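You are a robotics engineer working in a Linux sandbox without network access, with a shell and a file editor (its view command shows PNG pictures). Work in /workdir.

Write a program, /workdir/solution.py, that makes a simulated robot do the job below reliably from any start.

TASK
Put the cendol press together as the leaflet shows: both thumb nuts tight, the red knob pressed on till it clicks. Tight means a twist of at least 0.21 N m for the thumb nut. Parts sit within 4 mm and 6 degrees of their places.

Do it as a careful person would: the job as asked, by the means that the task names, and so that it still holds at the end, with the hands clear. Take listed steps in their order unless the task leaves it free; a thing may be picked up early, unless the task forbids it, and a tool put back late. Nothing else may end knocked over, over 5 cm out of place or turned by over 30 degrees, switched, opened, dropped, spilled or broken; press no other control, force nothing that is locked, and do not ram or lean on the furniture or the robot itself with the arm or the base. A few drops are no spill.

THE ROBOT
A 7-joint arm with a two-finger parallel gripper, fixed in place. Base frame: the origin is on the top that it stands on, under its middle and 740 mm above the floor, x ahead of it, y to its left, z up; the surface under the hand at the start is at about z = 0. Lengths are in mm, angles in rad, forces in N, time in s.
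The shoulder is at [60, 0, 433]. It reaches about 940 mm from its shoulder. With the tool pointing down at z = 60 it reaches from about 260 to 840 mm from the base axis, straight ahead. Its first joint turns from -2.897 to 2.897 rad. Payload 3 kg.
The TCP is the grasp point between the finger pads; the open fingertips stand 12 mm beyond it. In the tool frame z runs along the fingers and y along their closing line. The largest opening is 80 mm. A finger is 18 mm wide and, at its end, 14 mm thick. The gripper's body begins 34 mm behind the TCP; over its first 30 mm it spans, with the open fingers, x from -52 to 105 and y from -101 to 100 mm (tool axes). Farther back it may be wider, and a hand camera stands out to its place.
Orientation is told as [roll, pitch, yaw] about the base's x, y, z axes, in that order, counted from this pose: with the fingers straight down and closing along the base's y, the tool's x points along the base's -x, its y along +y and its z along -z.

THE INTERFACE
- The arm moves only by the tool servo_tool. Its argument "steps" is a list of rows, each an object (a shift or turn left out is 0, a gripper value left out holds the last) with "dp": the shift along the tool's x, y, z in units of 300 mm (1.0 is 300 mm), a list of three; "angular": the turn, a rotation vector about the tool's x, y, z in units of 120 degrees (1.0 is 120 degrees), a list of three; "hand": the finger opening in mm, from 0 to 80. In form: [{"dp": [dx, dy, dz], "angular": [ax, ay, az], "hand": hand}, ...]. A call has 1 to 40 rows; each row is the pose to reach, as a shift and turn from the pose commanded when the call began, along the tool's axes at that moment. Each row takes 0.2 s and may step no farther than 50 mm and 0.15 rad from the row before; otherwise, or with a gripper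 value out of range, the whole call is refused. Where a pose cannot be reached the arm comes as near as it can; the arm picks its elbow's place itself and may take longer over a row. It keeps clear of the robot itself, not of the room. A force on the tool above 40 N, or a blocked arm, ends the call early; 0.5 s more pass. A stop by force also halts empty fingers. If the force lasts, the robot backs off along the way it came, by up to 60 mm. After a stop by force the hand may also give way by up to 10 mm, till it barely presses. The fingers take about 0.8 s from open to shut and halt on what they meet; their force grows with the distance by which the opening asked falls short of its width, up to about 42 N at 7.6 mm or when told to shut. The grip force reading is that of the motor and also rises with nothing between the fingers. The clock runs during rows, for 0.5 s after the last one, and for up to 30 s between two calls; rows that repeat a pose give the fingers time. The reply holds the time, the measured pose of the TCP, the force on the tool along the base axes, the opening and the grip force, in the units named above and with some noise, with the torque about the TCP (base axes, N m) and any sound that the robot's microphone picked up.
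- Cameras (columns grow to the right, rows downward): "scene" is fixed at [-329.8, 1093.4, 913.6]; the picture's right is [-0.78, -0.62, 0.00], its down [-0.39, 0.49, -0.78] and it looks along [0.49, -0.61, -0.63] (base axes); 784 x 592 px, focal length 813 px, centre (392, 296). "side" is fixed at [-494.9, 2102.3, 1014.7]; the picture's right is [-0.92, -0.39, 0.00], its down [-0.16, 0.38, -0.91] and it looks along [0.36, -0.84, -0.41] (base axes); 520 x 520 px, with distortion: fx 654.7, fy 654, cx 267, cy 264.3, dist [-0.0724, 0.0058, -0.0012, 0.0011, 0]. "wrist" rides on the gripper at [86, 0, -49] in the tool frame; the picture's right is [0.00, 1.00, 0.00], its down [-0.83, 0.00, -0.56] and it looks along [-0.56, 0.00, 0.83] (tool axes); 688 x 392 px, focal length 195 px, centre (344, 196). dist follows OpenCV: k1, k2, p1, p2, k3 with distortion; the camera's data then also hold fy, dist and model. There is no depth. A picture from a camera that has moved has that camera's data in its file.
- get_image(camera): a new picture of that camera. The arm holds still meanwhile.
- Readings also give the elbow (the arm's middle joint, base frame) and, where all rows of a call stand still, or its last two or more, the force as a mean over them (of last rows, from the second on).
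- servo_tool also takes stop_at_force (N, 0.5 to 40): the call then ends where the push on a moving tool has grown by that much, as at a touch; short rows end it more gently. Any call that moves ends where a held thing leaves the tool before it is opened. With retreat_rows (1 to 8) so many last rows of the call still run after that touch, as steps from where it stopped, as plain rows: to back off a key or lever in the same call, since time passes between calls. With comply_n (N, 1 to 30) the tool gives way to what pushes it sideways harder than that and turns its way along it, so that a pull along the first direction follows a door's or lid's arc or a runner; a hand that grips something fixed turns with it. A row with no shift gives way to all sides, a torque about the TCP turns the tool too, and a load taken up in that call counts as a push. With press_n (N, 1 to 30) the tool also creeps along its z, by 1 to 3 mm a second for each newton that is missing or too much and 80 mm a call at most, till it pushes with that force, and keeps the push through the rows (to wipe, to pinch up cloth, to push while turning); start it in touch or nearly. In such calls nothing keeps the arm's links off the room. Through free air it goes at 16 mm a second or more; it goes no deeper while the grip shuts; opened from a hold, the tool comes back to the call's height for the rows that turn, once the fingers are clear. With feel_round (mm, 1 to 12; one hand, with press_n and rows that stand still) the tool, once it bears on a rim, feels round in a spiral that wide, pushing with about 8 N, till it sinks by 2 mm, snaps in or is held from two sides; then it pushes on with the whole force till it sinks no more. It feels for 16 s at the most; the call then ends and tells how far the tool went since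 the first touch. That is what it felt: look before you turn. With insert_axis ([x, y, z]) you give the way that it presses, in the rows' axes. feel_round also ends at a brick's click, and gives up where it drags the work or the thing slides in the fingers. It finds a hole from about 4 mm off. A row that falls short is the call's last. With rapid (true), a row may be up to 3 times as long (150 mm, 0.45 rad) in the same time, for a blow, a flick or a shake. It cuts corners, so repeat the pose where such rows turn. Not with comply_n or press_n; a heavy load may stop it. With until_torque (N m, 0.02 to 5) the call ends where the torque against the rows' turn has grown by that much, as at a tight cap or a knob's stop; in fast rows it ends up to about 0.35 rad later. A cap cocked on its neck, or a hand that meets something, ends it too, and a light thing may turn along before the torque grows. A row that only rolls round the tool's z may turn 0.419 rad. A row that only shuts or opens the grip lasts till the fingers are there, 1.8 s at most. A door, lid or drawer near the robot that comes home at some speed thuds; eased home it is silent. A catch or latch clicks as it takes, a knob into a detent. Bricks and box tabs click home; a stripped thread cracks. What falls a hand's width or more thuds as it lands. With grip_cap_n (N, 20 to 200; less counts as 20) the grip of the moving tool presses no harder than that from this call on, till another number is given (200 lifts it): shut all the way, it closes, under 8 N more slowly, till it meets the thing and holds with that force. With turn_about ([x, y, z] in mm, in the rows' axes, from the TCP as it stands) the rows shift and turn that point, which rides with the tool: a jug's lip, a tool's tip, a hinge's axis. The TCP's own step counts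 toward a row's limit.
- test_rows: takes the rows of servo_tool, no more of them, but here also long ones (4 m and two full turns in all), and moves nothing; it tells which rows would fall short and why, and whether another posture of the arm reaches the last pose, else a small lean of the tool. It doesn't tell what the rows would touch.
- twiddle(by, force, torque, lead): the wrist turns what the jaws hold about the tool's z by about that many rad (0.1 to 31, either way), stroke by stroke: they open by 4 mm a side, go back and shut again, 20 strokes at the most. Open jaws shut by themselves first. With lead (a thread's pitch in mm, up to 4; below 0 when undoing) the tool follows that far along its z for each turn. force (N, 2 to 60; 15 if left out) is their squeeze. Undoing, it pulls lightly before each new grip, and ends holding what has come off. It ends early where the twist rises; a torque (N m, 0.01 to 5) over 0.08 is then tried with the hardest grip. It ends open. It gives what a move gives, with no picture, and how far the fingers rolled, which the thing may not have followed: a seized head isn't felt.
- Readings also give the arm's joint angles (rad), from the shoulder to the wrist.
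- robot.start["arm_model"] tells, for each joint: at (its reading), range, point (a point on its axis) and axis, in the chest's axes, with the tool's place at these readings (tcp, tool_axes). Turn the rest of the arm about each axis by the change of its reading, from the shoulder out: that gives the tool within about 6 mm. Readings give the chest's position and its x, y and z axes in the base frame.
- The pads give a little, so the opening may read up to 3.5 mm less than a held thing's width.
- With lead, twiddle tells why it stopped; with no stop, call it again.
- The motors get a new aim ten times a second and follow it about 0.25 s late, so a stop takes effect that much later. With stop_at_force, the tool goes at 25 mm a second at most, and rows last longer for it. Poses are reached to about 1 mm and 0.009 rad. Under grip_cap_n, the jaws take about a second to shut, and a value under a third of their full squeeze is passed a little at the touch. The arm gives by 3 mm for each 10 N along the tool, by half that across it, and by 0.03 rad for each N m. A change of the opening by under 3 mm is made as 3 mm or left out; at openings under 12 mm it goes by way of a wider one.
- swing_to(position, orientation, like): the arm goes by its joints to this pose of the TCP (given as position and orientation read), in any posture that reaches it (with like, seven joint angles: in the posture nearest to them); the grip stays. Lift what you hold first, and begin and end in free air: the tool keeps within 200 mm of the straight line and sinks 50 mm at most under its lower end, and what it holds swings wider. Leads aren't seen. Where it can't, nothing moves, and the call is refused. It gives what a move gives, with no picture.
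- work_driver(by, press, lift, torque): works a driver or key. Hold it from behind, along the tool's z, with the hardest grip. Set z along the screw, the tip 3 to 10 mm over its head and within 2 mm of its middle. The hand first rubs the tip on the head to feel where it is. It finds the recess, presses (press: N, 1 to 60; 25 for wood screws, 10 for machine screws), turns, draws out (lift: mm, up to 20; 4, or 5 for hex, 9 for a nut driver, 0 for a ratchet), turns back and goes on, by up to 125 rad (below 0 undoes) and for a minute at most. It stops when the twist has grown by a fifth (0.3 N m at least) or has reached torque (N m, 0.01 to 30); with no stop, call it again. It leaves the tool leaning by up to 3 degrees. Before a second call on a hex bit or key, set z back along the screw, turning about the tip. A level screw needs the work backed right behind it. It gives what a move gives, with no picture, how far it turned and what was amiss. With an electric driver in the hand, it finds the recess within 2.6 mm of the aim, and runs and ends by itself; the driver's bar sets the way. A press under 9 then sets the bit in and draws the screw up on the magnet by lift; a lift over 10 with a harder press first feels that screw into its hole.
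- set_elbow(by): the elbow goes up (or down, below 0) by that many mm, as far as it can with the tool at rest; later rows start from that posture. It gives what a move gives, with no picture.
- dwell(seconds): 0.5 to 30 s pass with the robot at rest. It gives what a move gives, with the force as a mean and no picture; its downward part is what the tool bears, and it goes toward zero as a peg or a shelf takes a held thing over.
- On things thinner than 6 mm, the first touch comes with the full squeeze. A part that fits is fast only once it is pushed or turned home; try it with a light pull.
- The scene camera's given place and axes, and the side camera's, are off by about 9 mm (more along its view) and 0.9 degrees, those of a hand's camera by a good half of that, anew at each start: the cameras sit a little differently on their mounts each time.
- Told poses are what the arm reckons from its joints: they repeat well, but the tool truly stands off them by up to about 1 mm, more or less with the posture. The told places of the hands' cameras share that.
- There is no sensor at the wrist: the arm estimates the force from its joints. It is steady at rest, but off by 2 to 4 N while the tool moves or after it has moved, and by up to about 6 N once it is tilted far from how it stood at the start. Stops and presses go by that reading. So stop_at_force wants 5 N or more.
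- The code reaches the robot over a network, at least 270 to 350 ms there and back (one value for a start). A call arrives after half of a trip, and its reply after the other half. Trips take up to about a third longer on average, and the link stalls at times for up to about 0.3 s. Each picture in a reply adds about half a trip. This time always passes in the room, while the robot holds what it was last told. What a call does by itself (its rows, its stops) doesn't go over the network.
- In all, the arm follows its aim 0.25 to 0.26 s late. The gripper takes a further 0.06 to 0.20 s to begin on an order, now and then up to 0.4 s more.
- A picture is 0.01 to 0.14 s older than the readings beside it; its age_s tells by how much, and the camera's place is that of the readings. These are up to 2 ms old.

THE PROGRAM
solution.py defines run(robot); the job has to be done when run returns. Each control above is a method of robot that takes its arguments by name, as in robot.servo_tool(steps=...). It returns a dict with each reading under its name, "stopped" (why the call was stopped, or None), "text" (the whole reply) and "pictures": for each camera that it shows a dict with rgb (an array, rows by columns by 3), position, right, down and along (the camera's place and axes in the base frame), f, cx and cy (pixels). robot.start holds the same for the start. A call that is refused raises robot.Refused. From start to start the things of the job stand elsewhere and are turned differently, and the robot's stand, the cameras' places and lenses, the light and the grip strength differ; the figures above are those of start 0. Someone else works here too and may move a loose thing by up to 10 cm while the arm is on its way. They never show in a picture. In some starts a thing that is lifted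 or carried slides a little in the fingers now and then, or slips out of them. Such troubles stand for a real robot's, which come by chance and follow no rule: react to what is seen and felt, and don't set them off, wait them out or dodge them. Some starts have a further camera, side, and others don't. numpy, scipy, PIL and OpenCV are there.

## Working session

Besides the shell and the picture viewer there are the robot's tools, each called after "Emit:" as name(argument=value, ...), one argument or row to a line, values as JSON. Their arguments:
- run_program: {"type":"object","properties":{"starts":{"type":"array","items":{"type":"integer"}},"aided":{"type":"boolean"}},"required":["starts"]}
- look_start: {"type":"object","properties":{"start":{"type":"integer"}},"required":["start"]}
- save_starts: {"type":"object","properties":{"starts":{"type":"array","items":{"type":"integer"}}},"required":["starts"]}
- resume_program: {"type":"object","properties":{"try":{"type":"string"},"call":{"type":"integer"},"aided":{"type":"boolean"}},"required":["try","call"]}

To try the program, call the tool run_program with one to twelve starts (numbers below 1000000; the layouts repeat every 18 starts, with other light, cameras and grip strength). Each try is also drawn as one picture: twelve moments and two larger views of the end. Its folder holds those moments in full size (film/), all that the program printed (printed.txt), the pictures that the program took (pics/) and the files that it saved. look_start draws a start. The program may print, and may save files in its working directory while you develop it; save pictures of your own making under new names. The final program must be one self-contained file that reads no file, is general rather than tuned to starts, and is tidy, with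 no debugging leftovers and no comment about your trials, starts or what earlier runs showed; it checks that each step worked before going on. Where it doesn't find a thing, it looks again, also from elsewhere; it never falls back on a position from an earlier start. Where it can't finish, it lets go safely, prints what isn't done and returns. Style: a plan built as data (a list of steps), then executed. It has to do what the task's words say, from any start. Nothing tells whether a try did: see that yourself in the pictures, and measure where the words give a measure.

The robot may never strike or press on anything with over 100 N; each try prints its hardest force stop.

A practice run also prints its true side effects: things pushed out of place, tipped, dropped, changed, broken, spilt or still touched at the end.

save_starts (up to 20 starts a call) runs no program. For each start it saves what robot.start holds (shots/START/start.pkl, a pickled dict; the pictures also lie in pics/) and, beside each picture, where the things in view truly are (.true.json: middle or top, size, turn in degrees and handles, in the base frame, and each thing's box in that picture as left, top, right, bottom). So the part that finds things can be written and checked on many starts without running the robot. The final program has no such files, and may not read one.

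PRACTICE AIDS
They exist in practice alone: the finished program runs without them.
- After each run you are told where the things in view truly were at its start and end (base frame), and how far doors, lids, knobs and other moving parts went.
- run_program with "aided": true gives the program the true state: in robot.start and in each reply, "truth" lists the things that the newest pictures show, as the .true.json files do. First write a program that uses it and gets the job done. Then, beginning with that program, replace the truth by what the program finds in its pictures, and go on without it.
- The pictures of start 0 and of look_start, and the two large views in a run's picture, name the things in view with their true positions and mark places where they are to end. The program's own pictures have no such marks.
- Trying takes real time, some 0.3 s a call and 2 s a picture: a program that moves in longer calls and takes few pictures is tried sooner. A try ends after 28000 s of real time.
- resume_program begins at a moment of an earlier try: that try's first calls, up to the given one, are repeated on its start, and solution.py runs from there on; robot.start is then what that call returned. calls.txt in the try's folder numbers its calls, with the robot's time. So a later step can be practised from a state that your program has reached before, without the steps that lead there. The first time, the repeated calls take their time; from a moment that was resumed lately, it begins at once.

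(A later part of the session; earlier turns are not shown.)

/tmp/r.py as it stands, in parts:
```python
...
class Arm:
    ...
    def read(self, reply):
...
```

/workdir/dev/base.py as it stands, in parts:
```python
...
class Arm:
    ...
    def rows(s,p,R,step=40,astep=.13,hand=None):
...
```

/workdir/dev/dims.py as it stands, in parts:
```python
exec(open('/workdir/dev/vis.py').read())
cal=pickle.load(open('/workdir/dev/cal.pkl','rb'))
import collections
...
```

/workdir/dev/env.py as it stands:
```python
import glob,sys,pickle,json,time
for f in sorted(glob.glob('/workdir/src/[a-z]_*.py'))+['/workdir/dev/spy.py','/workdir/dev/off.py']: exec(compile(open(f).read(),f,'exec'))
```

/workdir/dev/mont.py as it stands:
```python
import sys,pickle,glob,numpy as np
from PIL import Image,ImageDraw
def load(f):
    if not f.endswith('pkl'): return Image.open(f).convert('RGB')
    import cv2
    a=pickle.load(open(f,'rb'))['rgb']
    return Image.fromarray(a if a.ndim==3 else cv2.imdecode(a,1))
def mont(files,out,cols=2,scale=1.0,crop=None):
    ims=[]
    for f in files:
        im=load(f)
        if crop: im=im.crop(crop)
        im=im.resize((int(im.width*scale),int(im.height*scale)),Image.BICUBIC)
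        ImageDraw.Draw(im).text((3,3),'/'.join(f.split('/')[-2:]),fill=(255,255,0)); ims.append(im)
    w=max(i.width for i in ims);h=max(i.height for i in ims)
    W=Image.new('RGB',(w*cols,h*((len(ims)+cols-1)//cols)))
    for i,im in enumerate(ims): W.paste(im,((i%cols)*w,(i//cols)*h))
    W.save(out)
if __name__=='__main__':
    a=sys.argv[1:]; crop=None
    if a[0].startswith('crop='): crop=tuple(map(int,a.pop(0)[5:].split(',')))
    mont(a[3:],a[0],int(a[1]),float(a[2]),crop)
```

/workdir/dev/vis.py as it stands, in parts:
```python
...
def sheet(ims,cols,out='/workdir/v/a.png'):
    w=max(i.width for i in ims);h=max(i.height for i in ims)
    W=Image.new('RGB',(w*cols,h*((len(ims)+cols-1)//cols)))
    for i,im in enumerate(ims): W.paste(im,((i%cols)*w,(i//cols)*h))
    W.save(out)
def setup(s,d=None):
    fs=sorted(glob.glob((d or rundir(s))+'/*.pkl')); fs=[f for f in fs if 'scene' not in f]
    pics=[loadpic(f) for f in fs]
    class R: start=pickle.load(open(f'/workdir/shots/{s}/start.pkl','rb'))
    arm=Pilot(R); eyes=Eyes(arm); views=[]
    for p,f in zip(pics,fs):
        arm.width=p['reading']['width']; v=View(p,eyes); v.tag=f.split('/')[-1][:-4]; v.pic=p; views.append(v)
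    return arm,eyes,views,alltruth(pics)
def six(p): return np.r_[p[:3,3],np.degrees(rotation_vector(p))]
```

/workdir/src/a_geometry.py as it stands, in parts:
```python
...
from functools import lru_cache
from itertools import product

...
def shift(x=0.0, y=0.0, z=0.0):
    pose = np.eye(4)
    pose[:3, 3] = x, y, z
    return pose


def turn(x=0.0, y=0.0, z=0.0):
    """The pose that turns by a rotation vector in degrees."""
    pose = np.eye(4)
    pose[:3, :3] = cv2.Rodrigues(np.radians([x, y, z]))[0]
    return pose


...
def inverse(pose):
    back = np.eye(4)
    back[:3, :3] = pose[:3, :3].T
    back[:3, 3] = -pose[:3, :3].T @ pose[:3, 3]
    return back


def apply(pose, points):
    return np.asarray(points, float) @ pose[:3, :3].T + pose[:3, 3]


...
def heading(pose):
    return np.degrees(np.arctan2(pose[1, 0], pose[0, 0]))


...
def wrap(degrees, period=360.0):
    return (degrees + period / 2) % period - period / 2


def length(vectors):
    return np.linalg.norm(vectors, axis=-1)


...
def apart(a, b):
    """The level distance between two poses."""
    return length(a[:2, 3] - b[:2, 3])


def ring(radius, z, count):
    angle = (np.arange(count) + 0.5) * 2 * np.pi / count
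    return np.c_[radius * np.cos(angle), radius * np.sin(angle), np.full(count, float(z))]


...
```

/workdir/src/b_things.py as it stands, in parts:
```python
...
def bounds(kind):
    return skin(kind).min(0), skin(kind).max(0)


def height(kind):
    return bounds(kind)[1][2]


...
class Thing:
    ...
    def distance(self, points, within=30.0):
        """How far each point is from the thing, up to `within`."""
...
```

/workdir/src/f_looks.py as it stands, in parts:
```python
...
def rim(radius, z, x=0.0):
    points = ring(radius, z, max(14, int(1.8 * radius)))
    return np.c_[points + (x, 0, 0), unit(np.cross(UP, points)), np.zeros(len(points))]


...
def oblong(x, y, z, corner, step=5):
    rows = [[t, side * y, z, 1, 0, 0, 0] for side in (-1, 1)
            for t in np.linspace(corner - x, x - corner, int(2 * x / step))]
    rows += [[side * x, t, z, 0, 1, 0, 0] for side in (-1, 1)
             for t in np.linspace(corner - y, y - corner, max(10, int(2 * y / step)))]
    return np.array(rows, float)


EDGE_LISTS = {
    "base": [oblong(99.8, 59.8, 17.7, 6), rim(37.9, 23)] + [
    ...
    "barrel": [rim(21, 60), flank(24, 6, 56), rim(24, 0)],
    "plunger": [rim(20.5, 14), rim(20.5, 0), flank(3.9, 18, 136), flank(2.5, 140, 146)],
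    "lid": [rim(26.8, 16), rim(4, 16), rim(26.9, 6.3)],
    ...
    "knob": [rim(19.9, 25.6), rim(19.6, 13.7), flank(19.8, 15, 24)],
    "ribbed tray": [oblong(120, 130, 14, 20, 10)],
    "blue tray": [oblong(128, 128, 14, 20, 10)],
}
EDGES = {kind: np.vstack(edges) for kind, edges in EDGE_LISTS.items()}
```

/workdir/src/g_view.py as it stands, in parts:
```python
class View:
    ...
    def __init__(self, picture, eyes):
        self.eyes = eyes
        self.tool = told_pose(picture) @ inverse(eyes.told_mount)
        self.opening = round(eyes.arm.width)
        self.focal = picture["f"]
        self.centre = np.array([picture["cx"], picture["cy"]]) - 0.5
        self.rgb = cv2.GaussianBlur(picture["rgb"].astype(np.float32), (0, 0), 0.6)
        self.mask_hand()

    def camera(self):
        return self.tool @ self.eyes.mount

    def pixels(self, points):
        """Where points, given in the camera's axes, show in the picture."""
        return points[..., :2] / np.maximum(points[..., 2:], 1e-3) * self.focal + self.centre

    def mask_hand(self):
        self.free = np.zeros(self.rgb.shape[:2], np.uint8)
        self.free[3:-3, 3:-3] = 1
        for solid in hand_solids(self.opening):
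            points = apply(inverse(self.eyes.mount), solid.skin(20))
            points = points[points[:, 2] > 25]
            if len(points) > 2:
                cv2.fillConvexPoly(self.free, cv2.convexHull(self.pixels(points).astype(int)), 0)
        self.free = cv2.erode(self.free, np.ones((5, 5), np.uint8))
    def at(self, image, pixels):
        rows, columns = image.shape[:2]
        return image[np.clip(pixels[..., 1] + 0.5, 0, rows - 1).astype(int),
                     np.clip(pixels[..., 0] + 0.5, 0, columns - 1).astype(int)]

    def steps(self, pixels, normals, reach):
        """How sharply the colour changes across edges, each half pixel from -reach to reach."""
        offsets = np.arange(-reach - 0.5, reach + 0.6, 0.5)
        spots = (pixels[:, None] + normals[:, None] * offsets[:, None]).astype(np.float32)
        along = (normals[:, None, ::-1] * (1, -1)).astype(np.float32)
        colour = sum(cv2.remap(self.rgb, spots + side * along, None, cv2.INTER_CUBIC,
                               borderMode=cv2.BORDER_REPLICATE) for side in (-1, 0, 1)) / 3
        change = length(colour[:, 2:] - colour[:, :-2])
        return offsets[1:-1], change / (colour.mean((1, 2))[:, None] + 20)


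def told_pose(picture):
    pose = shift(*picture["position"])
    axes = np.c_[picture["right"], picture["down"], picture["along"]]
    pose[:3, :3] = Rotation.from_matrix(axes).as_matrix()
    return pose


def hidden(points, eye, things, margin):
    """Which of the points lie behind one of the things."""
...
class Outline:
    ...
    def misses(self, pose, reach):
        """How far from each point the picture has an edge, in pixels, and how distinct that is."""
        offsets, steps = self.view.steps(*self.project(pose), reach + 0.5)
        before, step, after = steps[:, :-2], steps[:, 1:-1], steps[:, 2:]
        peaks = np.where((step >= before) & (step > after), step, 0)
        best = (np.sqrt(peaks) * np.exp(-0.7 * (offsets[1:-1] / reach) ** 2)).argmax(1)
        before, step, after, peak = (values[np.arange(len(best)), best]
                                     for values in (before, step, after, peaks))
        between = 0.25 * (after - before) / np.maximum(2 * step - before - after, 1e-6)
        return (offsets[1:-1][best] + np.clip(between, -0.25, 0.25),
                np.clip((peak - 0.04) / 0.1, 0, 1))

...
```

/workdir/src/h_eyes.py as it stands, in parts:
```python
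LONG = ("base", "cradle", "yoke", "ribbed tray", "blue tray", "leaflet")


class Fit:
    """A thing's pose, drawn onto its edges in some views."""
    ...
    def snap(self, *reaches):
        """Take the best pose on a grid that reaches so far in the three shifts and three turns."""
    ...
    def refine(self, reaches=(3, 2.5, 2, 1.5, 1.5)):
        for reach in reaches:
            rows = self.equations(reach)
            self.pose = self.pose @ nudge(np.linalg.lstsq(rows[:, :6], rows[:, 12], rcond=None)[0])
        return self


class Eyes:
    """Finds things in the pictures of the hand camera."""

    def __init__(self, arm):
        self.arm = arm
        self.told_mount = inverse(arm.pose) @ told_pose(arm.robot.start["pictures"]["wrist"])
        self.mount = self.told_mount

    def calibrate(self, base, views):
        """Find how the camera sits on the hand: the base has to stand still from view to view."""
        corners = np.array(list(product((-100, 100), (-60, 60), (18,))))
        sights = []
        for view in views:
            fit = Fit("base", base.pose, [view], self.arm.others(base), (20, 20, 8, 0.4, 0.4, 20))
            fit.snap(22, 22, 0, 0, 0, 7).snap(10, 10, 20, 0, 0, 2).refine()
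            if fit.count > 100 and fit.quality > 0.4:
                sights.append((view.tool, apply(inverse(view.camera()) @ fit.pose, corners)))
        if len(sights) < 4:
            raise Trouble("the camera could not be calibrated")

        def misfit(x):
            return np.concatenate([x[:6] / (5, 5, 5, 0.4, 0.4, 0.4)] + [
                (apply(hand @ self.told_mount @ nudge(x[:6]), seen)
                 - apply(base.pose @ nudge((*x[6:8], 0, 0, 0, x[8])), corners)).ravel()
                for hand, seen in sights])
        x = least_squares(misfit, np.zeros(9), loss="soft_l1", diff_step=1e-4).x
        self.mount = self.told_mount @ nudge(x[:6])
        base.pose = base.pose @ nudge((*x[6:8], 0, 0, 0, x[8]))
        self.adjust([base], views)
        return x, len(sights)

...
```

```bash
cd /workdir && python3 - <<'E'
p='/workdir/src/f_looks.py'
s=open(p).read()
s=s.replace('''    "blue tray": [oblong(128, 128, 14, 20, 10)],
''','''    "blue tray": [oblong(128.2, 128.2, 14, 20, 10)],
    "leaflet": [on_sheet(oblong(210, 148.5, 0, 5, 14), 0, 153.5),
                on_sheet(oblong(45.5, 28, 0, 3), 151.5, 50)],
''').replace('rim(20.5, 14)','rim(20.5, 14.4)')
s=s.replace('''EDGE_LISTS = {''','''def on_sheet(rows, right, up):
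    """Points or edges drawn on the leaflet's sloping sheet."""
    slope = turn(x=63)
    points = apply(shift(y=-97) @ slope @ shift(right, up), rows[:, :3])
    return points if rows.shape[1] == 3 else np.c_[points, apply(slope, rows[:, 3:6]), rows[:, 6]]


def spots(xs, ys, z):
    return np.array([(a * x, b * y, z) for x, y, a, b in product(xs, ys, (-1, 1), (-1, 1))], float)


EDGE_LISTS = {''')
s=s.rstrip()+'''

# Ranges of hue, saturation and brightness, with the table taken as grey of brightness 1.
COLOURS = {
    "green": ((125, 155), (0.15, 0.6), (0.4, 1.05)),
    "blue": ((200, 228), (0.16, 0.5), (0.45, 1.2)),
    "red": ((-10, 9), (0.42, 1), (0.4, 2)),
    "brass": ((33, 56), (0.48, 1), (0.35, 2.5)),
    "wood": ((19, 28), (0.45, 0.75), (0.35, 1.3)),
    "beige": ((25, 42), (0.19, 0.36), (0.45, 1.25)),
    "cream": ((22, 46), (0.11, 0.26), (0.9, 2)),
    "white": ((-60, 50), (0.03, 0.13), (1.05, 2.5)),
    "steel": ((-80, 40), (0.025, 0.1), (0.6, 2)),
    "black": ((-90, 270), (0, 0.16), (0, 0.48)),
    "dark": ((-90, 270), (0, 1), (0, 0.38)),
}

# Each thing's colour, with points that show it and points round the thing that do not.
PATCHES = {
    "base": ("green", spots((15, 50, 90), (20, 50), 18), oblong(112, 72, 18, 20, 40)[:, :3]),
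    "bowl": ("cream", np.r_[ring(46, 39, 14), ring(22, 30, 6)], ring(60, 41, 14)),
    "cradle": ("steel", spots((30, 58, 85), (8, 22), 8),
               np.r_[oblong(101, 38, 8, 12, 40)[:, :3], ring(8, 6, 8)]),
    "spacer": ("black", np.r_[ring(6, 72, 6), ring(5, 45, 4), ring(5, 15, 4)],
               np.r_[ring(17, 76, 8), ring(17, 30, 6)]),
    "sieve": ("brass", np.r_[ring(25, 19, 12), ring(12, 15, 4)], ring(36, 21, 12)),
    "barrel": ("dark", np.r_[ring(16, 60, 10), ring(6, 60, 3)], ring(24, 60, 14)),
    "plunger": ("white", ring(15, 14, 10), ring(28, 14, 10)),
    "lid": ("green", np.r_[ring(22, 15, 10), ring(11, 15, 5)], ring(34, 16, 12)),
    "yoke": ("wood", spots((12, 38, 62, 86), (8,), 11), oblong(101, 24, 12, 10, 40)[:, :3]),
    "nut": ("brass", ring(9.5, 15, 8), ring(21, 16, 10)),
    "knob": ("red", np.r_[ring(15, 24, 8), ring(5, 28, 3)], ring(27, 25, 10)),
    "ribbed tray": ("beige", np.r_[spots((30, 70, 108), (119,), 6), spots((108,), (25, 75), 6),
                                   spots((20, 55), (35,), 4) + (0, 65, 0)],
                    np.r_[oblong(132, 142, 12, 20, 60)[:, :3],
                          spots((35, 60, 80), (15,), 27) - (0, 22, 0),
                          spots((15, 45, 80), (5,), 31) - (0, 95, 0)]),
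    "blue tray": ("blue", spots((40, 116), (40, 116), 6), oblong(141, 141, 12, 20, 60)[:, :3]),
    "leaflet": ("white", on_sheet(np.r_[spots((8, 94, 108, 196), (30, 60), 0),
                                        spots((20, 90, 200), (3,), 0) - (0, 140, 0)], 0, 153),
                on_sheet(np.r_[oblong(222, 160, 0, 20, 40)[:, :3],
                               spots((12, 36), (8, 20), 0) + (151, -103, 0)], 0, 153)),
}


'''
open(p,'w').write(s)

p='/workdir/src/g_view.py'
s=open(p).read()
s=s.replace('''        self.mask_hand()

''','''        self.tints = {}
        self.mask_hand()

''',1)
s=s.replace('''    def steps(self''','''    def tint(self, colour, points):
        """How well the picture has a colour at points of the room, and which of them it shows."""
        if colour not in self.tints:
            hsv = cv2.cvtColor(cv2.blur(self.rgb, (3, 3)) / self.eyes.grey, cv2.COLOR_RGB2HSV)
            hsv[..., 0] = wrap(hsv[..., 0] - 90) + 90
            low, high = np.array(COLOURS[colour], np.float32).T
            soft = np.array([6, 0.3 * low[1] + 0.005, 0.12], np.float32)
            self.tints[colour] = np.clip(1 + np.minimum(hsv - low, high - hsv) / soft, 0, 1).prod(-1)
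        pixels = self.pixels(apply(inverse(self.camera()), points))
        shown = self.at(self.free, pixels)
        return self.at(self.tints[colour], pixels) * shown, shown

    def steps(self''')
open(p,'w').write(s)

p='/workdir/src/h_eyes.py'
s=open(p).read()
s=s.replace('''        return self


class Eyes''','''        return self

    def score(self):
        """From 0 to 1, how well edges and colour bear the pose out."""
        colour, inner, _ = PATCHES[self.kind]
        points, right, count = apply(self.pose, inner), 0.5, 1.0
        for outline in self.outlines:
            tint, shown = outline.view.tint(colour, points)
            shown = (shown > 0) & ~hidden(points, outline.view.camera()[:3, 3], self.blockers, -0.5)
            right, count = right + tint[shown].sum(), count + shown.sum()
        return self.quality * np.sqrt(right / count) * self.count / (self.count + 8)


class Eyes''')
s=s.replace("snap(10, 10, 20, 0, 0, 2)","snap(12, 12, 28, 0, 0, 2).snap(3, 3, 6, 0, 0, 1)").replace("snap(22, 22, 0, 0, 0, 7)","snap(24, 24, 0, 0, 0, 7)")
s=s.rstrip()+'''

    def balance(self, view):
        """Take the table, which fills the near part of an overview, as grey."""
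        colours = view.rgb[:140].reshape(-1, 3)
        plain = (np.ptp(colours, axis=1) < 0.16 * colours.max(1)) & (colours.min(1) > 60)
        self.grey = np.median(colours[plain], 0)

    def floor(self, point):
        """The height of what a thing would stand on at a place."""
        for thing in self.arm.things:
            if thing.kind in FLOORS:
                if (abs(apply(inverse(thing.pose), point)) < bounds(thing.kind)[1])[:2].all():
                    return FLOORS[thing.kind]
        return 0.0

    def proposals(self, kind, views, middle, radius):
        """Poses at which the pictures have a patch of the thing's colour, the best first."""
        colour, inner, outer = PATCHES[kind]
        size = bounds(kind)[1][:2].min()
        step = np.clip(size / 3.5, 4, 14) + 3 * (kind == "yoke")
        grid = np.mgrid[-radius:radius:step, -radius:radius:step, 0:1].reshape(3, -1).T
        grid = grid[length(grid) < radius] + (*middle[:2], LEVELS.get(kind, 3))
        yaws = range(0, PERIODS.get(kind, 1), 10 if size < 100 else 5)
        scores = np.zeros((len(yaws), len(grid)))
        for row, yaw in zip(scores, yaws):
            alive = np.arange(len(grid))
            for points, weight in ((inner, 1.0), (outer, -0.8)):
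                points = grid[alive, None] + apply(turn(z=yaw), points)
                right, shown = np.sum([view.tint(colour, points) for view in views], (0, 3))
                row[alive] += weight * right / (shown + 0.3 * points.shape[1])
                alive = alive[row[alive] > 0.2]
        best, scores = scores.argmax(0), scores.max(0)
        while scores.max() > 0.12:
            i = scores.argmax()
            yield shift(*grid[i]) @ turn(z=yaws[best[i]])
            scores[length(grid - grid[i]) < max(size, 16)] = 0

    def find(self, kind, views, middle, radius, but=None):
        """The best fit of a kind of thing within a radius, clear of the things already known."""
        others, fits = self.arm.others(but), []
        for pose in islice(self.proposals(kind, views, middle, radius), 25):
            if kind not in LEVELS:
                pose[2, 3] = self.floor(pose[:3, 3])
            core = apply(pose, PATCHES[kind][1])
            if any(thing.distance(core).min() < -3 for thing in others if thing.kind != "unseen"):
                continue
            fit = Fit(kind, pose, views, others)
            if fit.count > 12:
                reach = 6 if kind not in LEVELS else 15
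                fits.append(fit.snap(reach, reach, 0, 0, 0, 6 * (kind in LEVELS)).refine())
            if len(fits) == 4:
                break
        self.fits = fits
        return max(fits, key=Fit.score, default=None)


'''
s=s.replace('''LONG = ("base", "cradle", "yoke", "ribbed tray", "blue tray", "leaflet")
''','''# For things that are not round: the turn after which they look the same, and their usual height.
PERIODS = {"base": 180, "cradle": 180, "yoke": 180, "blue tray": 90, "ribbed tray": 360,
           "leaflet": 360}
LEVELS = {kind: 19.0 if kind in ("cradle", "yoke") else 0.0 for kind in PERIODS}
FLOORS = {"base": 18.0, "blue tray": 4.0, "ribbed tray": 4.0}
''').replace("in LONG","in PERIODS")
open(p,'w').write(s)
E
cat > /tmp/f.py <<'E'
exec(open('/workdir/dev/vis.py').read())
cal=pickle.load(open('/workdir/dev/cal.pkl','rb'))
for s in map(int,sys.argv[1:]):
    arm,eyes,views,th=setup(s); eyes.balance(views[0]); out=[]; t0=time.time()
    def go(kind,V,mid,r):
        f=eyes.find(kind,V,mid,r)
        if f is None: out.append(kind+' NONE'); return
        err=lambda f:min(apart(t.pose,f.pose)+(abs(wrap(heading(t.pose)-heading(f.pose),PERIODS[kind])) if kind in PERIODS else 0) for t in th if t.kind==kind)
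        false=max([g.score() for g in eyes.fits if err(g)>25 ]+[0])
        out.append(f"{kind[:3]} {err(f):.0f} {f.score():.2f}/{false:.2f}".replace('0.','.')); t=Thing(kind,f.pose); arm.things.append(t); return t
    c=views[0].camera(); b=go('base',views[:1],c[:3,3]+c[:3,2]*150,400)
    for k in ('blue tray','ribbed tray','leaflet'): go(k,views[:3],b.pose[:3,3],420)
    t1=time.time()
    eyes.calibrate(b,views[:8]); eyes.calibrate(b,views[:8])
    for v in views: v.mask_hand()
    t2=time.time()
    for k in ('bowl','sieve','knob','lid','plunger','barrel'): go(k,views[8:11],one(arm.things,'blue tray').pose[:3,3],280)
    for k in ('yoke','cradle','spacer','spacer','nut','nut'): go(k,views[11:],one(arm.things,'ribbed tray').pose[:3,3],280)
    print(s,'|'.join(out),f'{t1-t0:.0f} {t2-t1:.0f} {time.time()-t2:.0f}s',f"cal{abs(six(inverse(cal[s])@eyes.mount))[:3].max():.1f}",flush=True)
E
export OMP_NUM_THREADS=1 OPENBLAS_NUM_THREADS=1; python3 /tmp/f.py 0 1 2 3 4 5 6 7 8 > /tmp/1 & OMP_NUM_THREADS=1 python3 /tmp/f.py 9 10 11 12 13 14 15 16 17 > /tmp/2; wait; cat /tmp/1 /tmp/2
```

```text
Traceback (most recent call last):
  File "/tmp/f.py", line 11, in <module>
    c=views[0].camera(); b=go('base',views[:1],c[:3,3]+c[:3,2]*150,400)
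                           ~~^^^^^^^^^^^^^^^^^^^^^^^^^^^^^^^^^^^^^^^^^^
  File "/tmp/f.py", line 6, in go
    f=eyes.find(kind,V,mid,r)
  File "/workdir/src/h_eyes.py", line 149, in find
    for pose in islice(self.proposals(kind, views, middle, radius), 25):
                ^^^^^^
NameError: name 'islice' is not defined. Did you mean: 'slice'?
Traceback (most recent call last):
  File "/tmp/f.py", line 11, in <module>
    c=views[0].camera(); b=go('base',views[:1],c[:3,3]+c[:3,2]*150,400)
                           ~~^^^^^^^^^^^^^^^^^^^^^^^^^^^^^^^^^^^^^^^^^^
  File "/tmp/f.py", line 6, in go
    f=eyes.find(kind,V,mid,r)
  File "/workdir/src/h_eyes.py", line 149, in find
    for pose in islice(self.proposals(kind, views, middle, radius), 25):
                ^^^^^^
NameError: name 'islice' is not defined. Did you mean: 'slice'?
```

```bash
cd /workdir && sed -i 's/^from itertools import product/from itertools import islice, product/' src/a_geometry.py; cat > dev/two.sh <<'E'
#!/bin/bash
# two.sh script args... : splits args over two processes
export OMP_NUM_THREADS=1 OPENBLAS_NUM_THREADS=1
s=$1; shift; n=$(( ($#+1)/2 )); a=("$@")
python3 $s "${a[@]:0:n}" > /tmp/1 2>&1 & python3 $s "${a[@]:n}" > /tmp/2 2>&1; wait; cat /tmp/1 /tmp/2
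E
chmod +x dev/two.sh; dev/two.sh /tmp/f.py {0..17}
```

```text
0 bas 5 .90/.12|blu 7 .70/.19|rib 8 .71/.27|lea 5 .62/.28|bow 1 .90/.08|sie 1 .81/.16|kno 1 .87/.02|lid 1 .85/.48|plu 0 .83/.12|bar 1 .75/.33|yok 1 .84/.46|cra 1 .89/.15|spa 1 .74/.16|spa 8 .30/.16|nut 1 .86/.00|nut 1 .74/.00 2 1 2s cal0.4
1 bas 6 .64/.19|blu 5 .64/.15|rib 6 .64/.19|lea 9 .48/.18|bow 1 .91/.08|sie 1 .79/.15|kno 0 .84/.03|lid 1 .79/.41|plu 0 .82/.13|bar 0 .68/.23|yok 1 .79/.41|cra 1 .91/.16|spa 1 .79/.07|spa 1 .68/.07|nut 1 .86/.00|nut 1 .71/.00 2 1 2s cal0.3
2 bas 11 .86/.17|blu 16 .58/.14|rib 7 .76/.45|lea 12 .51/.17|bow 1 .91/.03|sie 1 .72/.20|kno 2 .83/.00|lid 1 .81/.42|plu 1 .78/.10|bar 1 .73/.34|yok 1 .81/.41|cra 1 .91/.23|spa 1 .64/.20|spa 1 .63/.20|nut 1 .81/.00|nut 0 .81/.00 2 1 2s cal1.2
3 bas 4 .58/.28|blu 4 .64/.20|rib 9 .61/.20|lea 12 .43/.22|bow 1 .87/.08|sie 1 .70/.19|kno 0 .84/.03|lid 1 .78/.30|plu 108 .06/.06|bar 0 .72/.30|yok 1 .80/.38|cra 1 .17/.10|spa 1 .80/.12|spa 0 .73/.12|nut 1 .86/.00|nut 1 .83/.00 2 1 2s cal1.3
4 bas 3 .62/.11|blu 8 .61/.21|rib 8 .63/.17|lea 7 .55/.19|bow 2 .87/.07|sie 1 .66/.11|kno 1 .82/.00|lid 2 .69/.35|plu 2 .74/.11|bar 2 .64/.27|yok 0 .72/.37|cra 1 .90/.16|spa 0 .70/.23|spa 1 .64/.23|nut 1 .85/.00|nut 1 .85/.00 3 1 2s cal0.8
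5 bas 7 .82/.17|blu 8 .64/.18|rib 7 .70/.18|lea 7 .57/.13|bow 1 .90/.09|sie 0 .76/.14|kno 0 .82/.00|lid 1 .80/.40|plu 0 .75/.08|bar 1 .69/.28|yok 0 .81/.43|cra 1 .90/.14|spa 1 .64/.13|spa 1 .60/.13|nut 1 .85/.00|nut 1 .82/.00 2 1 2s cal1.0
6 bas 11 .58/.26|blu 10 .58/.13|rib 11 .44/.19|lea 11 .49/.15|bow 1 .94/.04|sie 1 .73/.15|kno 1 .79/.00|lid 1 .67/.33|plu 1 .67/.08|bar 0 .57/.28|yok 0 .72/.38|cra 1 .91/.14|spa 1 .59/.19|spa 0 .59/.19|nut 1 .80/.00|nut 1 .83/.00 2 1 2s cal1.3
7 bas 7 .69/.17|blu 11 .62/.17|rib 5 .61/.24|lea 3 .58/.12|bow 1 .90/.05|sie 1 .79/.12|kno 1 .80/.00|lid 1 .75/.36|plu 1 .77/.13|bar 1 .71/.29|yok 1 .78/.39|cra 1 .91/.17|spa 0 .75/.04|spa 1 .69/.04|nut 0 .86/.00|nut 1 .82/.00 2 1 2s cal1.1
8 bas 7 .83/.12|blu 11 .60/.10|rib 9 .84/.27|lea 8 .60/.16|bow 0 .94/.05|sie 0 .76/.11|kno 0 .85/.00|lid 1 .82/.42|plu 0 .75/.05|bar 1 .74/.33|yok 1 .77/.37|cra 1 .90/.13|spa 1 .71/.12|spa 14 .26/.12|nut 1 .85/.00|nut 1 .83/.00 3 1 2s cal0.3
9 bas 5 .66/.14|blu 5 .65/.15|rib 0 .80/.29|lea 4 .56/.19|bow 1 .93/.08|sie 1 .76/.15|kno 1 .85/.06|lid 1 .85/.37|plu 1 .82/.05|bar 1 .72/.29|yok 2 .81/.45|cra 2 .89/.15|spa 1 .71/.14|spa 1 .60/.21|nut 1 .91/.00|nut 2 .88/.00 3 1 2s cal0.1
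10 bas 5 .63/.16|blu 2 .53/.16|rib 8 .59/.17|lea 12 .50/.34|bow 1 .89/.06|sie 1 .84/.22|kno 1 .80/.00|lid 1 .78/.45|plu 1 .84/.08|bar 1 .72/.32|yok 1 .85/.41|cra 1 .45/.15|spa 1 .76/.15|spa 1 .69/.15|nut 1 .86/.00|nut 1 .84/.00 2 1 2s cal0.7
11 bas 6 .65/.13|blu 8 .65/.15|rib 5 .67/.22|lea 5 .57/.22|bow 0 .88/.04|sie 1 .62/.09|kno 0 .78/.01|lid 0 .59/.34|plu 1 .77/.25|bar 1 .61/.26|yok 0 .67/.35|cra 0 .90/.19|spa 0 .65/.06|spa 0 .60/.06|nut 0 .82/.00|nut 0 .77/.00 2 1 2s cal0.4
12 bas 3 .77/.23|blu 3 .64/.17|rib 7 .74/.21|lea 2 .61/.37|bow 1 .91/.09|sie 1 .79/.06|kno 1 .81/.00|lid 1 .81/.41|plu 1 .76/.32|bar 1 .70/.27|yok 1 .80/.46|cra 1 .89/.16|spa 1 .71/.09|spa 2 .61/.13|nut 1 .85/.00|nut 2 .85/.00 2 1 2s cal0.3
13 bas 6 .69/.11|blu 8 .68/.22|rib 4 .64/.22|lea 5 .70/.38|bow 0 .90/.06|sie 2 .65/.14|kno 1 .79/.00|lid 1 .81/.34|plu 1 .80/.07|bar 2 .65/.28|yok 1 .78/.38|cra 0 .88/.15|spa 1 .75/.11|spa 1 .55/.11|nut 1 .83/.00|nut 1 .82/.00 2 1 2s cal0.2
14 bas 11 .77/.17|blu 11 .64/.21|rib 12 .46/.20|lea 21 .46/.20|bow 1 .93/.07|sie 0 .83/.20|kno 1 .89/.00|lid 1 .81/.41|plu 1 .76/.23|bar 0 .73/.32|yok 1 .82/.44|cra 1 .88/.16|spa 1 .78/.15|spa 1 .63/.15|nut 1 .87/.00|nut 0 .86/.00 2 1 2s cal1.5
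15 bas 3 .59/.22|blu 9 .48/.16|rib 5 .55/.21|lea 6 .43/.17|bow 1 .93/.06|sie 1 .76/.23|kno 0 .85/.02|lid 1 .84/.37|plu 1 .82/.06|bar 0 .73/.34|yok 2 .74/.31|cra 1 .90/.20|spa 1 .72/.19|spa 1 .60/.19|nut 1 .87/.00|nut 1 .82/.00 2 1 2s cal0.1
16 bas 5 .68/.14|blu 5 .66/.25|rib 2 .64/.24|lea 5 .69/.17|bow 0 .88/.05|sie 1 .72/.12|kno 1 .79/.01|lid 1 .73/.36|plu 1 .73/.10|bar 1 .67/.25|yok 1 .78/.42|cra 1 .89/.14|spa 1 .62/.07|spa 0 .59/.10|nut 0 .82/.00|nut 0 .81/.00 3 1 2s cal0.5
17 bas 7 .81/.15|blu 4 .55/.17|rib 12 .55/.27|lea 10 .53/.23|bow 1 .88/.08|sie 1 .80/.27|kno 1 .87/.00|lid 1 .82/.28|plu 1 .72/.13|bar 1 .71/.27|yok 1 .82/.44|cra 1 .79/.15|spa 1 .76/.09|spa 0 .56/.09|nut 1 .85/.00|nut 1 .77/.00 3 1 2s cal1.4
```

```bash
cd /workdir && cat > /tmp/c.py <<'E'
exec(open('/workdir/dev/vis.py').read())
cal=pickle.load(open('/workdir/dev/cal.pkl','rb')); F=pickle.load(open('/workdir/dev/fitted.pkl','rb'))
def grid(x,y,z,n=6): return np.array([(a,b,z) for a in np.linspace(-x,x,n) for b in np.linspace(-y,y,n)])
for s in range(18):
    arm,eyes,views,th=setup(s); eyes.mount=cal[s]; th=[Thing(*a) for a in F[s]]+arm.things
    g=one(th,'base').pose[:3,3]+grid(250,250,0,30); T=[]
    for v in views[:3]:
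        uv=v.pixels(apply(inverse(v.camera()),g)); ok=v.at(v.free,uv)>0; ok[ok]=~hidden(g[ok],v.camera()[:3,3],th,1.9); T.append(v.at(v.rgb,uv)[ok])
    tab=np.median(np.vstack(T),0); eyes.balance(views[0])
    c=cv2.blur(views[0].rgb,(9,9))[:230].reshape(-1,3); c=c[(np.ptp(c,axis=1)<0.14*c.max(1))&(c.min(1)>80)]
    r=c[:,1]/c[:,0]; g2=np.median(c[r>np.median(r)],0)
    print(s,eyes.grey/tab,g2/tab)
E
python3 /tmp/c.py;  python3 dev/mont.py v/a.png 2 1 runs/022_start3/00[345]*over.pkl runs/022_start10/*over.pkl runs/021_start0/*ribbed.pkl  runs/022_start11/*ribbed.pkl
```

```text
0 [0.99 0.99 0.98] [1.   1.01 1.  ]
1 [0.94 0.93 0.93] [0.91 0.92 0.91]
2 [1.11 1.11 1.11] [0.96 0.97 0.95]
3 [1.01 0.98 0.96] [0.98 0.98 0.98]
4 [0.95 0.95 0.95] [0.92 0.93 0.92]
5 [0.9 0.9 0.9] [0.89 0.9  0.89]
6 [1.04 1.03 1.04] [1.01 1.01 1.02]
7 [0.98 0.98 0.98] [0.96 0.96 0.96]
8 [0.98 0.98 0.98] [1.01 1.02 1.03]
9 [1.01 1.01 1.  ] [0.89 0.9  0.89]
10 [0.91 0.9  0.88] [0.91 0.91 0.9 ]
11 [0.99 0.99 0.99] [0.85 0.86 0.85]
12 [0.92 0.91 0.91] [0.89 0.9  0.89]
13 [0.87 0.87 0.86] [0.98 0.99 1.  ]
14 [0.99 0.98 0.97] [0.97 0.96 0.96]
15 [1.1 1.1 1.1] [0.98 0.98 0.97]
16 [0.93 0.93 0.93] [0.93 0.94 0.93]
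17 [0.97 0.96 0.95] [0.91 0.92 0.91]
```

View /workdir/v/a.png

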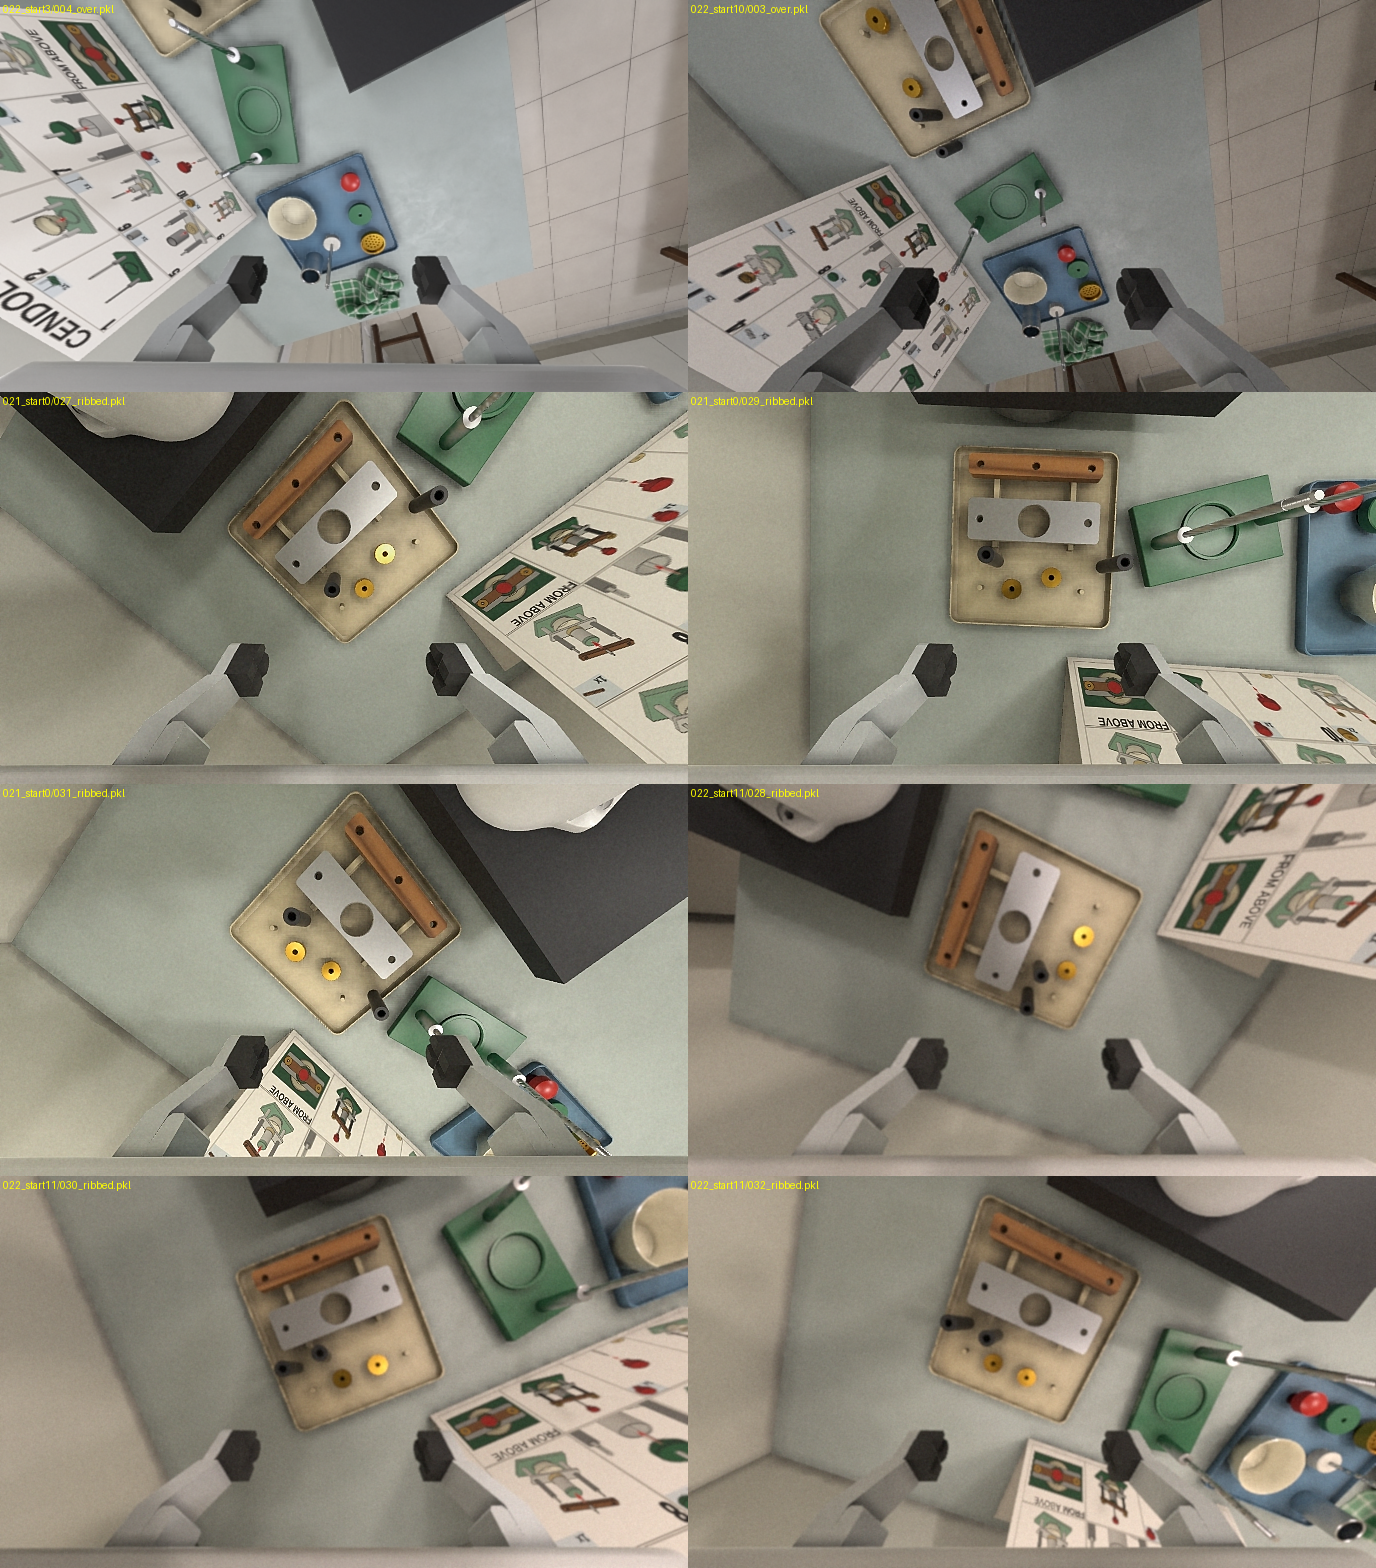

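```bash
cd /workdir && python3 - <<'E'
p='/workdir/src/h_eyes.py'
s=open(p).read()
i=s.index('        """Take the table, which'); j=s.index('    def floor(')
s=s[:i]+'''        """Take the table, the greenest of the plain surfaces in an overview, as grey."""
        colours = cv2.blur(view.rgb, (9, 9))[:230].reshape(-1, 3)
        plain = colours[(np.ptp(colours, axis=1) < 0.2 * colours.max(1)) & (colours.min(1) > 70)]
        green = plain[:, 1] / plain[:, 0]
        self.grey = 1.05 * np.median(plain[green > np.median(green)], 0)

'''+s[j:]
open(p,'w').write(s)
p='/workdir/src/g_view.py'
s=open(p).read()
i=s.index('        colour = sum(cv2.remap'); j=s.index('def told_pose')
s=s[:i]+'''        strips = [cv2.remap(self.rgb, spots + side * along, None, cv2.INTER_CUBIC,
                            borderMode=cv2.BORDER_REPLICATE) for side in (-1, 0, 1)]
        colour = sum(strips) / 3
        change = length(colour[:, 2:] - colour[:, :-2]) - 0.4 * length(strips[2] - strips[0])[:, 1:-1]
        return offsets[1:-1], np.maximum(change, 0) / (colour.mean((1, 2))[:, None] + 20)


'''+s[j:]
s=s.replace("np.clip((peak - 0.04) / 0.1, 0, 1)","np.clip((peak - 0.025) / 0.09, 0, 1)")
open(p,'w').write(s)
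E
cat > /tmp/g.py <<'E'
exec(open('/workdir/dev/vis.py').read())
cal=pickle.load(open('/workdir/dev/cal.pkl','rb')); F=pickle.load(open('/workdir/dev/fitted.pkl','rb'))
for s in (0,8):
    arm,eyes,views,th=setup(s); eyes.mount=cal[s]; eyes.balance(views[0]); arm.things+=[t for t in th if t.kind!='spacer']
    print([t.pose[:3,3] for t in th if t.kind=='spacer'])
    print([p[:3,3] for p in islice(eyes.proposals('spacer',views[11:],one(th,'ribbed tray').pose[:3,3],280),5)])
E
python3 /tmp/g.py
```

```text
[array([321., 117.,   4.]), array([319., -43.,   4.])]
[array([317., -42.,   3.]), array([325., 134.,   3.]), array([321., 118.,   3.]), array([ 61., -86.,   3.]), array([61., 86.,  3.])]
[array([328., 111.,   4.]), array([362., -58.,   4.])]
[array([363., -60.,   3.]), array([331., 124.,   3.]), array([471.,  32.,   3.]), array([555.,  32.,   3.]), array([ 63., -84.,   3.])]
```

```bash
cd /workdir && python3 - <<'E'
p='/workdir/src/h_eyes.py'
s=open(p).read()
s=s.replace('''                points = grid[alive, None] + apply(turn(z=yaw), points)
                right, shown = np.sum([view.tint(colour, points) for view in views], (0, 3))
                row[alive] += weight * right / (shown + 0.3 * points.shape[1])
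''','''                points = apply(turn(z=yaw), points)
                right, shown = np.sum([view.tint(colour, laid_out(kind, points, grid[alive], view))
                                       for view in views], (0, 3))
                row[alive] += weight * right / (shown + 0.3 * len(points))
''')
s=s.replace('''class Eyes:''','''def laid_out(kind, points, places, view):
    """Points of a thing at many places; those in front of a round thing sink to its foot."""
    laid = places[:, None] + points
    if kind not in PERIODS:
        facing = (view.camera()[:2, 3] - places[:, :2]) @ points[:, :2].T > 0
        laid[..., 2] -= points[:, 2] * (facing & (length(points[:, :2]) > bounds(kind)[1][0] + 3))
    return laid


class Eyes:''')
s=s.replace("reach = 6 if kind not in LEVELS","reach = 8 if kind not in LEVELS")
open(p,'w').write(s)
p='/workdir/src/f_looks.py'
s=open(p).read()
s=s.replace('''ring(5, 15, 4)],
               np.r_[ring(17, 76, 8), ring(17, 30, 6)]),''','''ring(6, 4, 6)], ring(16, 74, 14)),''').replace("ring(5, 45, 4)","ring(5, 40, 4)")
open(p,'w').write(s)
E
cat >> /tmp/f.py <<'E'
E
python3 - <<'E'
s=open('/tmp/f.py').read()
s=s.replace("    print(s,'|'.join(out)","    print(s,'|'.join(out)")
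open('/workdir/dev/findtest.py','w').write(s)
E
cat > dev/sumf.py <<'E'
import sys,re,collections
d=collections.defaultdict(list)
for l in sys.stdin:
    if 'NONE' in l or 'Error' in l or 'File' in l: print(l)
    for k,e,a,b in re.findall(r'([a-z]{3}) (\d+) ([.\d]+)/([.\d]+)',l): d[k].append((int(e),float(a),float(b)))
for k,v in d.items(): print(k,'err',max(x[0] for x in v),'true',sorted(x[1] for x in v)[:3],'false',sorted(x[2] for x in v)[-2:])
E
dev/two.sh dev/findtest.py {0..17} | python3 dev/sumf.py
```

```text
bas err 11 true [0.55, 0.57, 0.58] false [0.21, 0.22]
blu err 16 true [0.48, 0.52, 0.54] false [0.2, 0.22]
rib err 15 true [0.4, 0.47, 0.55] false [0.27, 0.33]
lea err 12 true [0.43, 0.45, 0.46] false [0.34, 0.4]
bow err 2 true [0.86, 0.87, 0.88] false [0.07, 0.07]
sie err 2 true [0.63, 0.66, 0.67] false [0.18, 0.22]
kno err 2 true [0.79, 0.79, 0.79] false [0.04, 0.04]
lid err 2 true [0.6, 0.71, 0.72] false [0.36, 0.39]
plu err 2 true [0.62, 0.69, 0.7] false [0.27, 0.28]
bar err 2 true [0.58, 0.59, 0.64] false [0.31, 0.33]
yok err 1 true [0.67, 0.72, 0.73] false [0.44, 0.44]
cra err 2 true [0.87, 0.89, 0.89] false [0.21, 0.25]
spa err 262 true [0.05, 0.05, 0.06] false [0.15, 0.15]
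nut err 2 true [0.71, 0.74, 0.74] false [0.0, 0.0]
```

```bash
cd /workdir && cat /tmp/1 /tmp/2 | grep -o "^[0-9]* \|spa[^|]*" | tr '\n' ' '; grep -n '"spacer": ("' -A1 src/f_looks.py; python3 /tmp/g.py
```

```text
0  spa 1 .70/.11 spa 174 .11/.11 1  spa 1 .79/.03 spa 1 .63/.05 2  spa 1 .62/.15 spa 262 .15/.15 3  spa 1 .63/.01 spa 1 .59/.01 4  spa 0 .62/.05 spa 1 .56/.05 5  spa 214 .08/.08 spa 224 .06/.06 6  spa 0 .53/.05 spa 1 .53/.05 7  spa 0 .74/.10 spa 1 .65/.10 8  spa 9 .23/.07 spa 219 .07/.07 9  spa 1 .65/.15 spa 236 .15/.15 10  spa 1 .73/.03 spa 1 .65/.09 11  spa 0 .64/.02 spa 0 .53/.02 12  spa 215 .07/.07 spa 2 .55/.08 13  spa 1 .60/.05 spa 208 .05/.05 14  spa 1 .67/.05 spa 1 .58/.05 15  spa 1 .69/.07 spa 198 .11/.11 16  spa 216 .05/.05 spa 218 .07/.07 17  spa 1 .63/.15 spa 182 .15/.15 77:    "spacer": ("black", np.r_[ring(6, 72, 6), ring(5, 40, 4), ring(6, 4, 6)], ring(16, 74, 14)),
78-    "sieve": ("brass", np.r_[ring(25, 19, 12), ring(12, 15, 4)], ring(36, 21, 12)),
[array([321., 117.,   4.]), array([319., -43.,   4.])]
[array([317., -42.,   3.]), array([113., 106.,   3.]), array([ 69., -82.,   3.]), array([113., 122.,   3.]), array([77., 74.,  3.])]
[array([328., 111.,   4.]), array([362., -58.,   4.])]
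[array([155., -44.,   3.]), array([147., -80.,   3.]), array([147.,  12.,   3.]), array([155., -24.,   3.]), array([151.,  -4.,   3.])]
```

```bash
cd /workdir && cat > /tmp/g.py <<'E'
exec(open('/workdir/dev/vis.py').read())
cal=pickle.load(open('/workdir/dev/cal.pkl','rb')); F=pickle.load(open('/workdir/dev/fitted.pkl','rb'))
acc={z:[] for z in (4,20,40,60,72)}
for s in range(18):
    arm,eyes,views,th=setup(s); eyes.mount=cal[s]; eyes.balance(views[0])
    for k,p in F[s]:
        if k!='spacer': continue
        for v in views[11:]:
            for z in acc: acc[z].append(v.at(cv2.blur(v.rgb,(3,3)),v.pixels(apply(inverse(v.camera())@p,ring(5,z,6))))/eyes.grey)
for k,c in acc.items():
    h=cv2.cvtColor(np.vstack(c)[None].astype('f4'),cv2.COLOR_RGB2HSV)[0]; h[:,0]=wrap(h[:,0]-120)+120
    q=np.percentile(h,[3,15,50,85,97],axis=0); print(k,q[:,0].round(),q[:,1],q[:,2])
E
python3 /tmp/g.py
```

```text
4 [19. 27. 32. 35. 39.] [0.1  0.18 0.23 0.27 0.31] [0.19 0.23 0.3  0.37 0.45]
20 [ 4. 26. 31. 34. 38.] [0.07 0.16 0.21 0.25 0.28] [0.21 0.25 0.31 0.37 0.44]
40 [-30.  10.  28.  33.  38.] [0.04 0.07 0.17 0.23 0.26] [0.18 0.25 0.31 0.37 0.45]
60 [-51. -31.   9.  35. 292.] [0.03 0.04 0.07 0.14 0.23] [0.02 0.09 0.29 0.4  0.5 ]
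72 [-56. -45. -12. 283. 297.] [0.02 0.04 0.05 0.07 0.09] [0.13 0.18 0.26 0.36 0.45]
```

```bash
cd /workdir && sed -i 's/"black": ((-90, 270), (0, 0.16), (0, 0.48))/"black": ((-90, 270), (0, 0.36), (0, 0.45))/' src/f_looks.py && python3 - <<'E'
p='/workdir/src/h_eyes.py'
s=open(p).read()
s=s.replace('''            if len(fits) == 4:
                break
''','''                if len(fits) == 8 or fits[-1].score() > EARLY:
                    break
''').replace("FLOORS = {","EARLY = 1\nFLOORS = {")
open(p,'w').write(s)
E
dev/two.sh dev/findtest.py {0..17} | python3 dev/sumf.py | grep -E "spa|lea|rib"; python3 dev/mont.py crop=174,60,514,380 v/a.png 5 0.9 runs/012*/{022,054,092,164,195,230}*.pkl runs/013*/*lid_hover.pkl runs/016*/{049,096}*.pkl runs/019*/*knob_hover.pkl runs/012*/{015,047,081,152,187,218}*.pkl runs/013*/*lid_up.pkl runs/016*/{032,090}*.pkl runs/019*/*knob_up.pkl
```

```text
rib err 15 true [0.4, 0.47, 0.55] false [0.27, 0.33]
lea err 12 true [0.43, 0.45, 0.46] false [0.4, 0.4]
spa err 98 true [0.22, 0.71, 0.75] false [0.22, 0.22]
```

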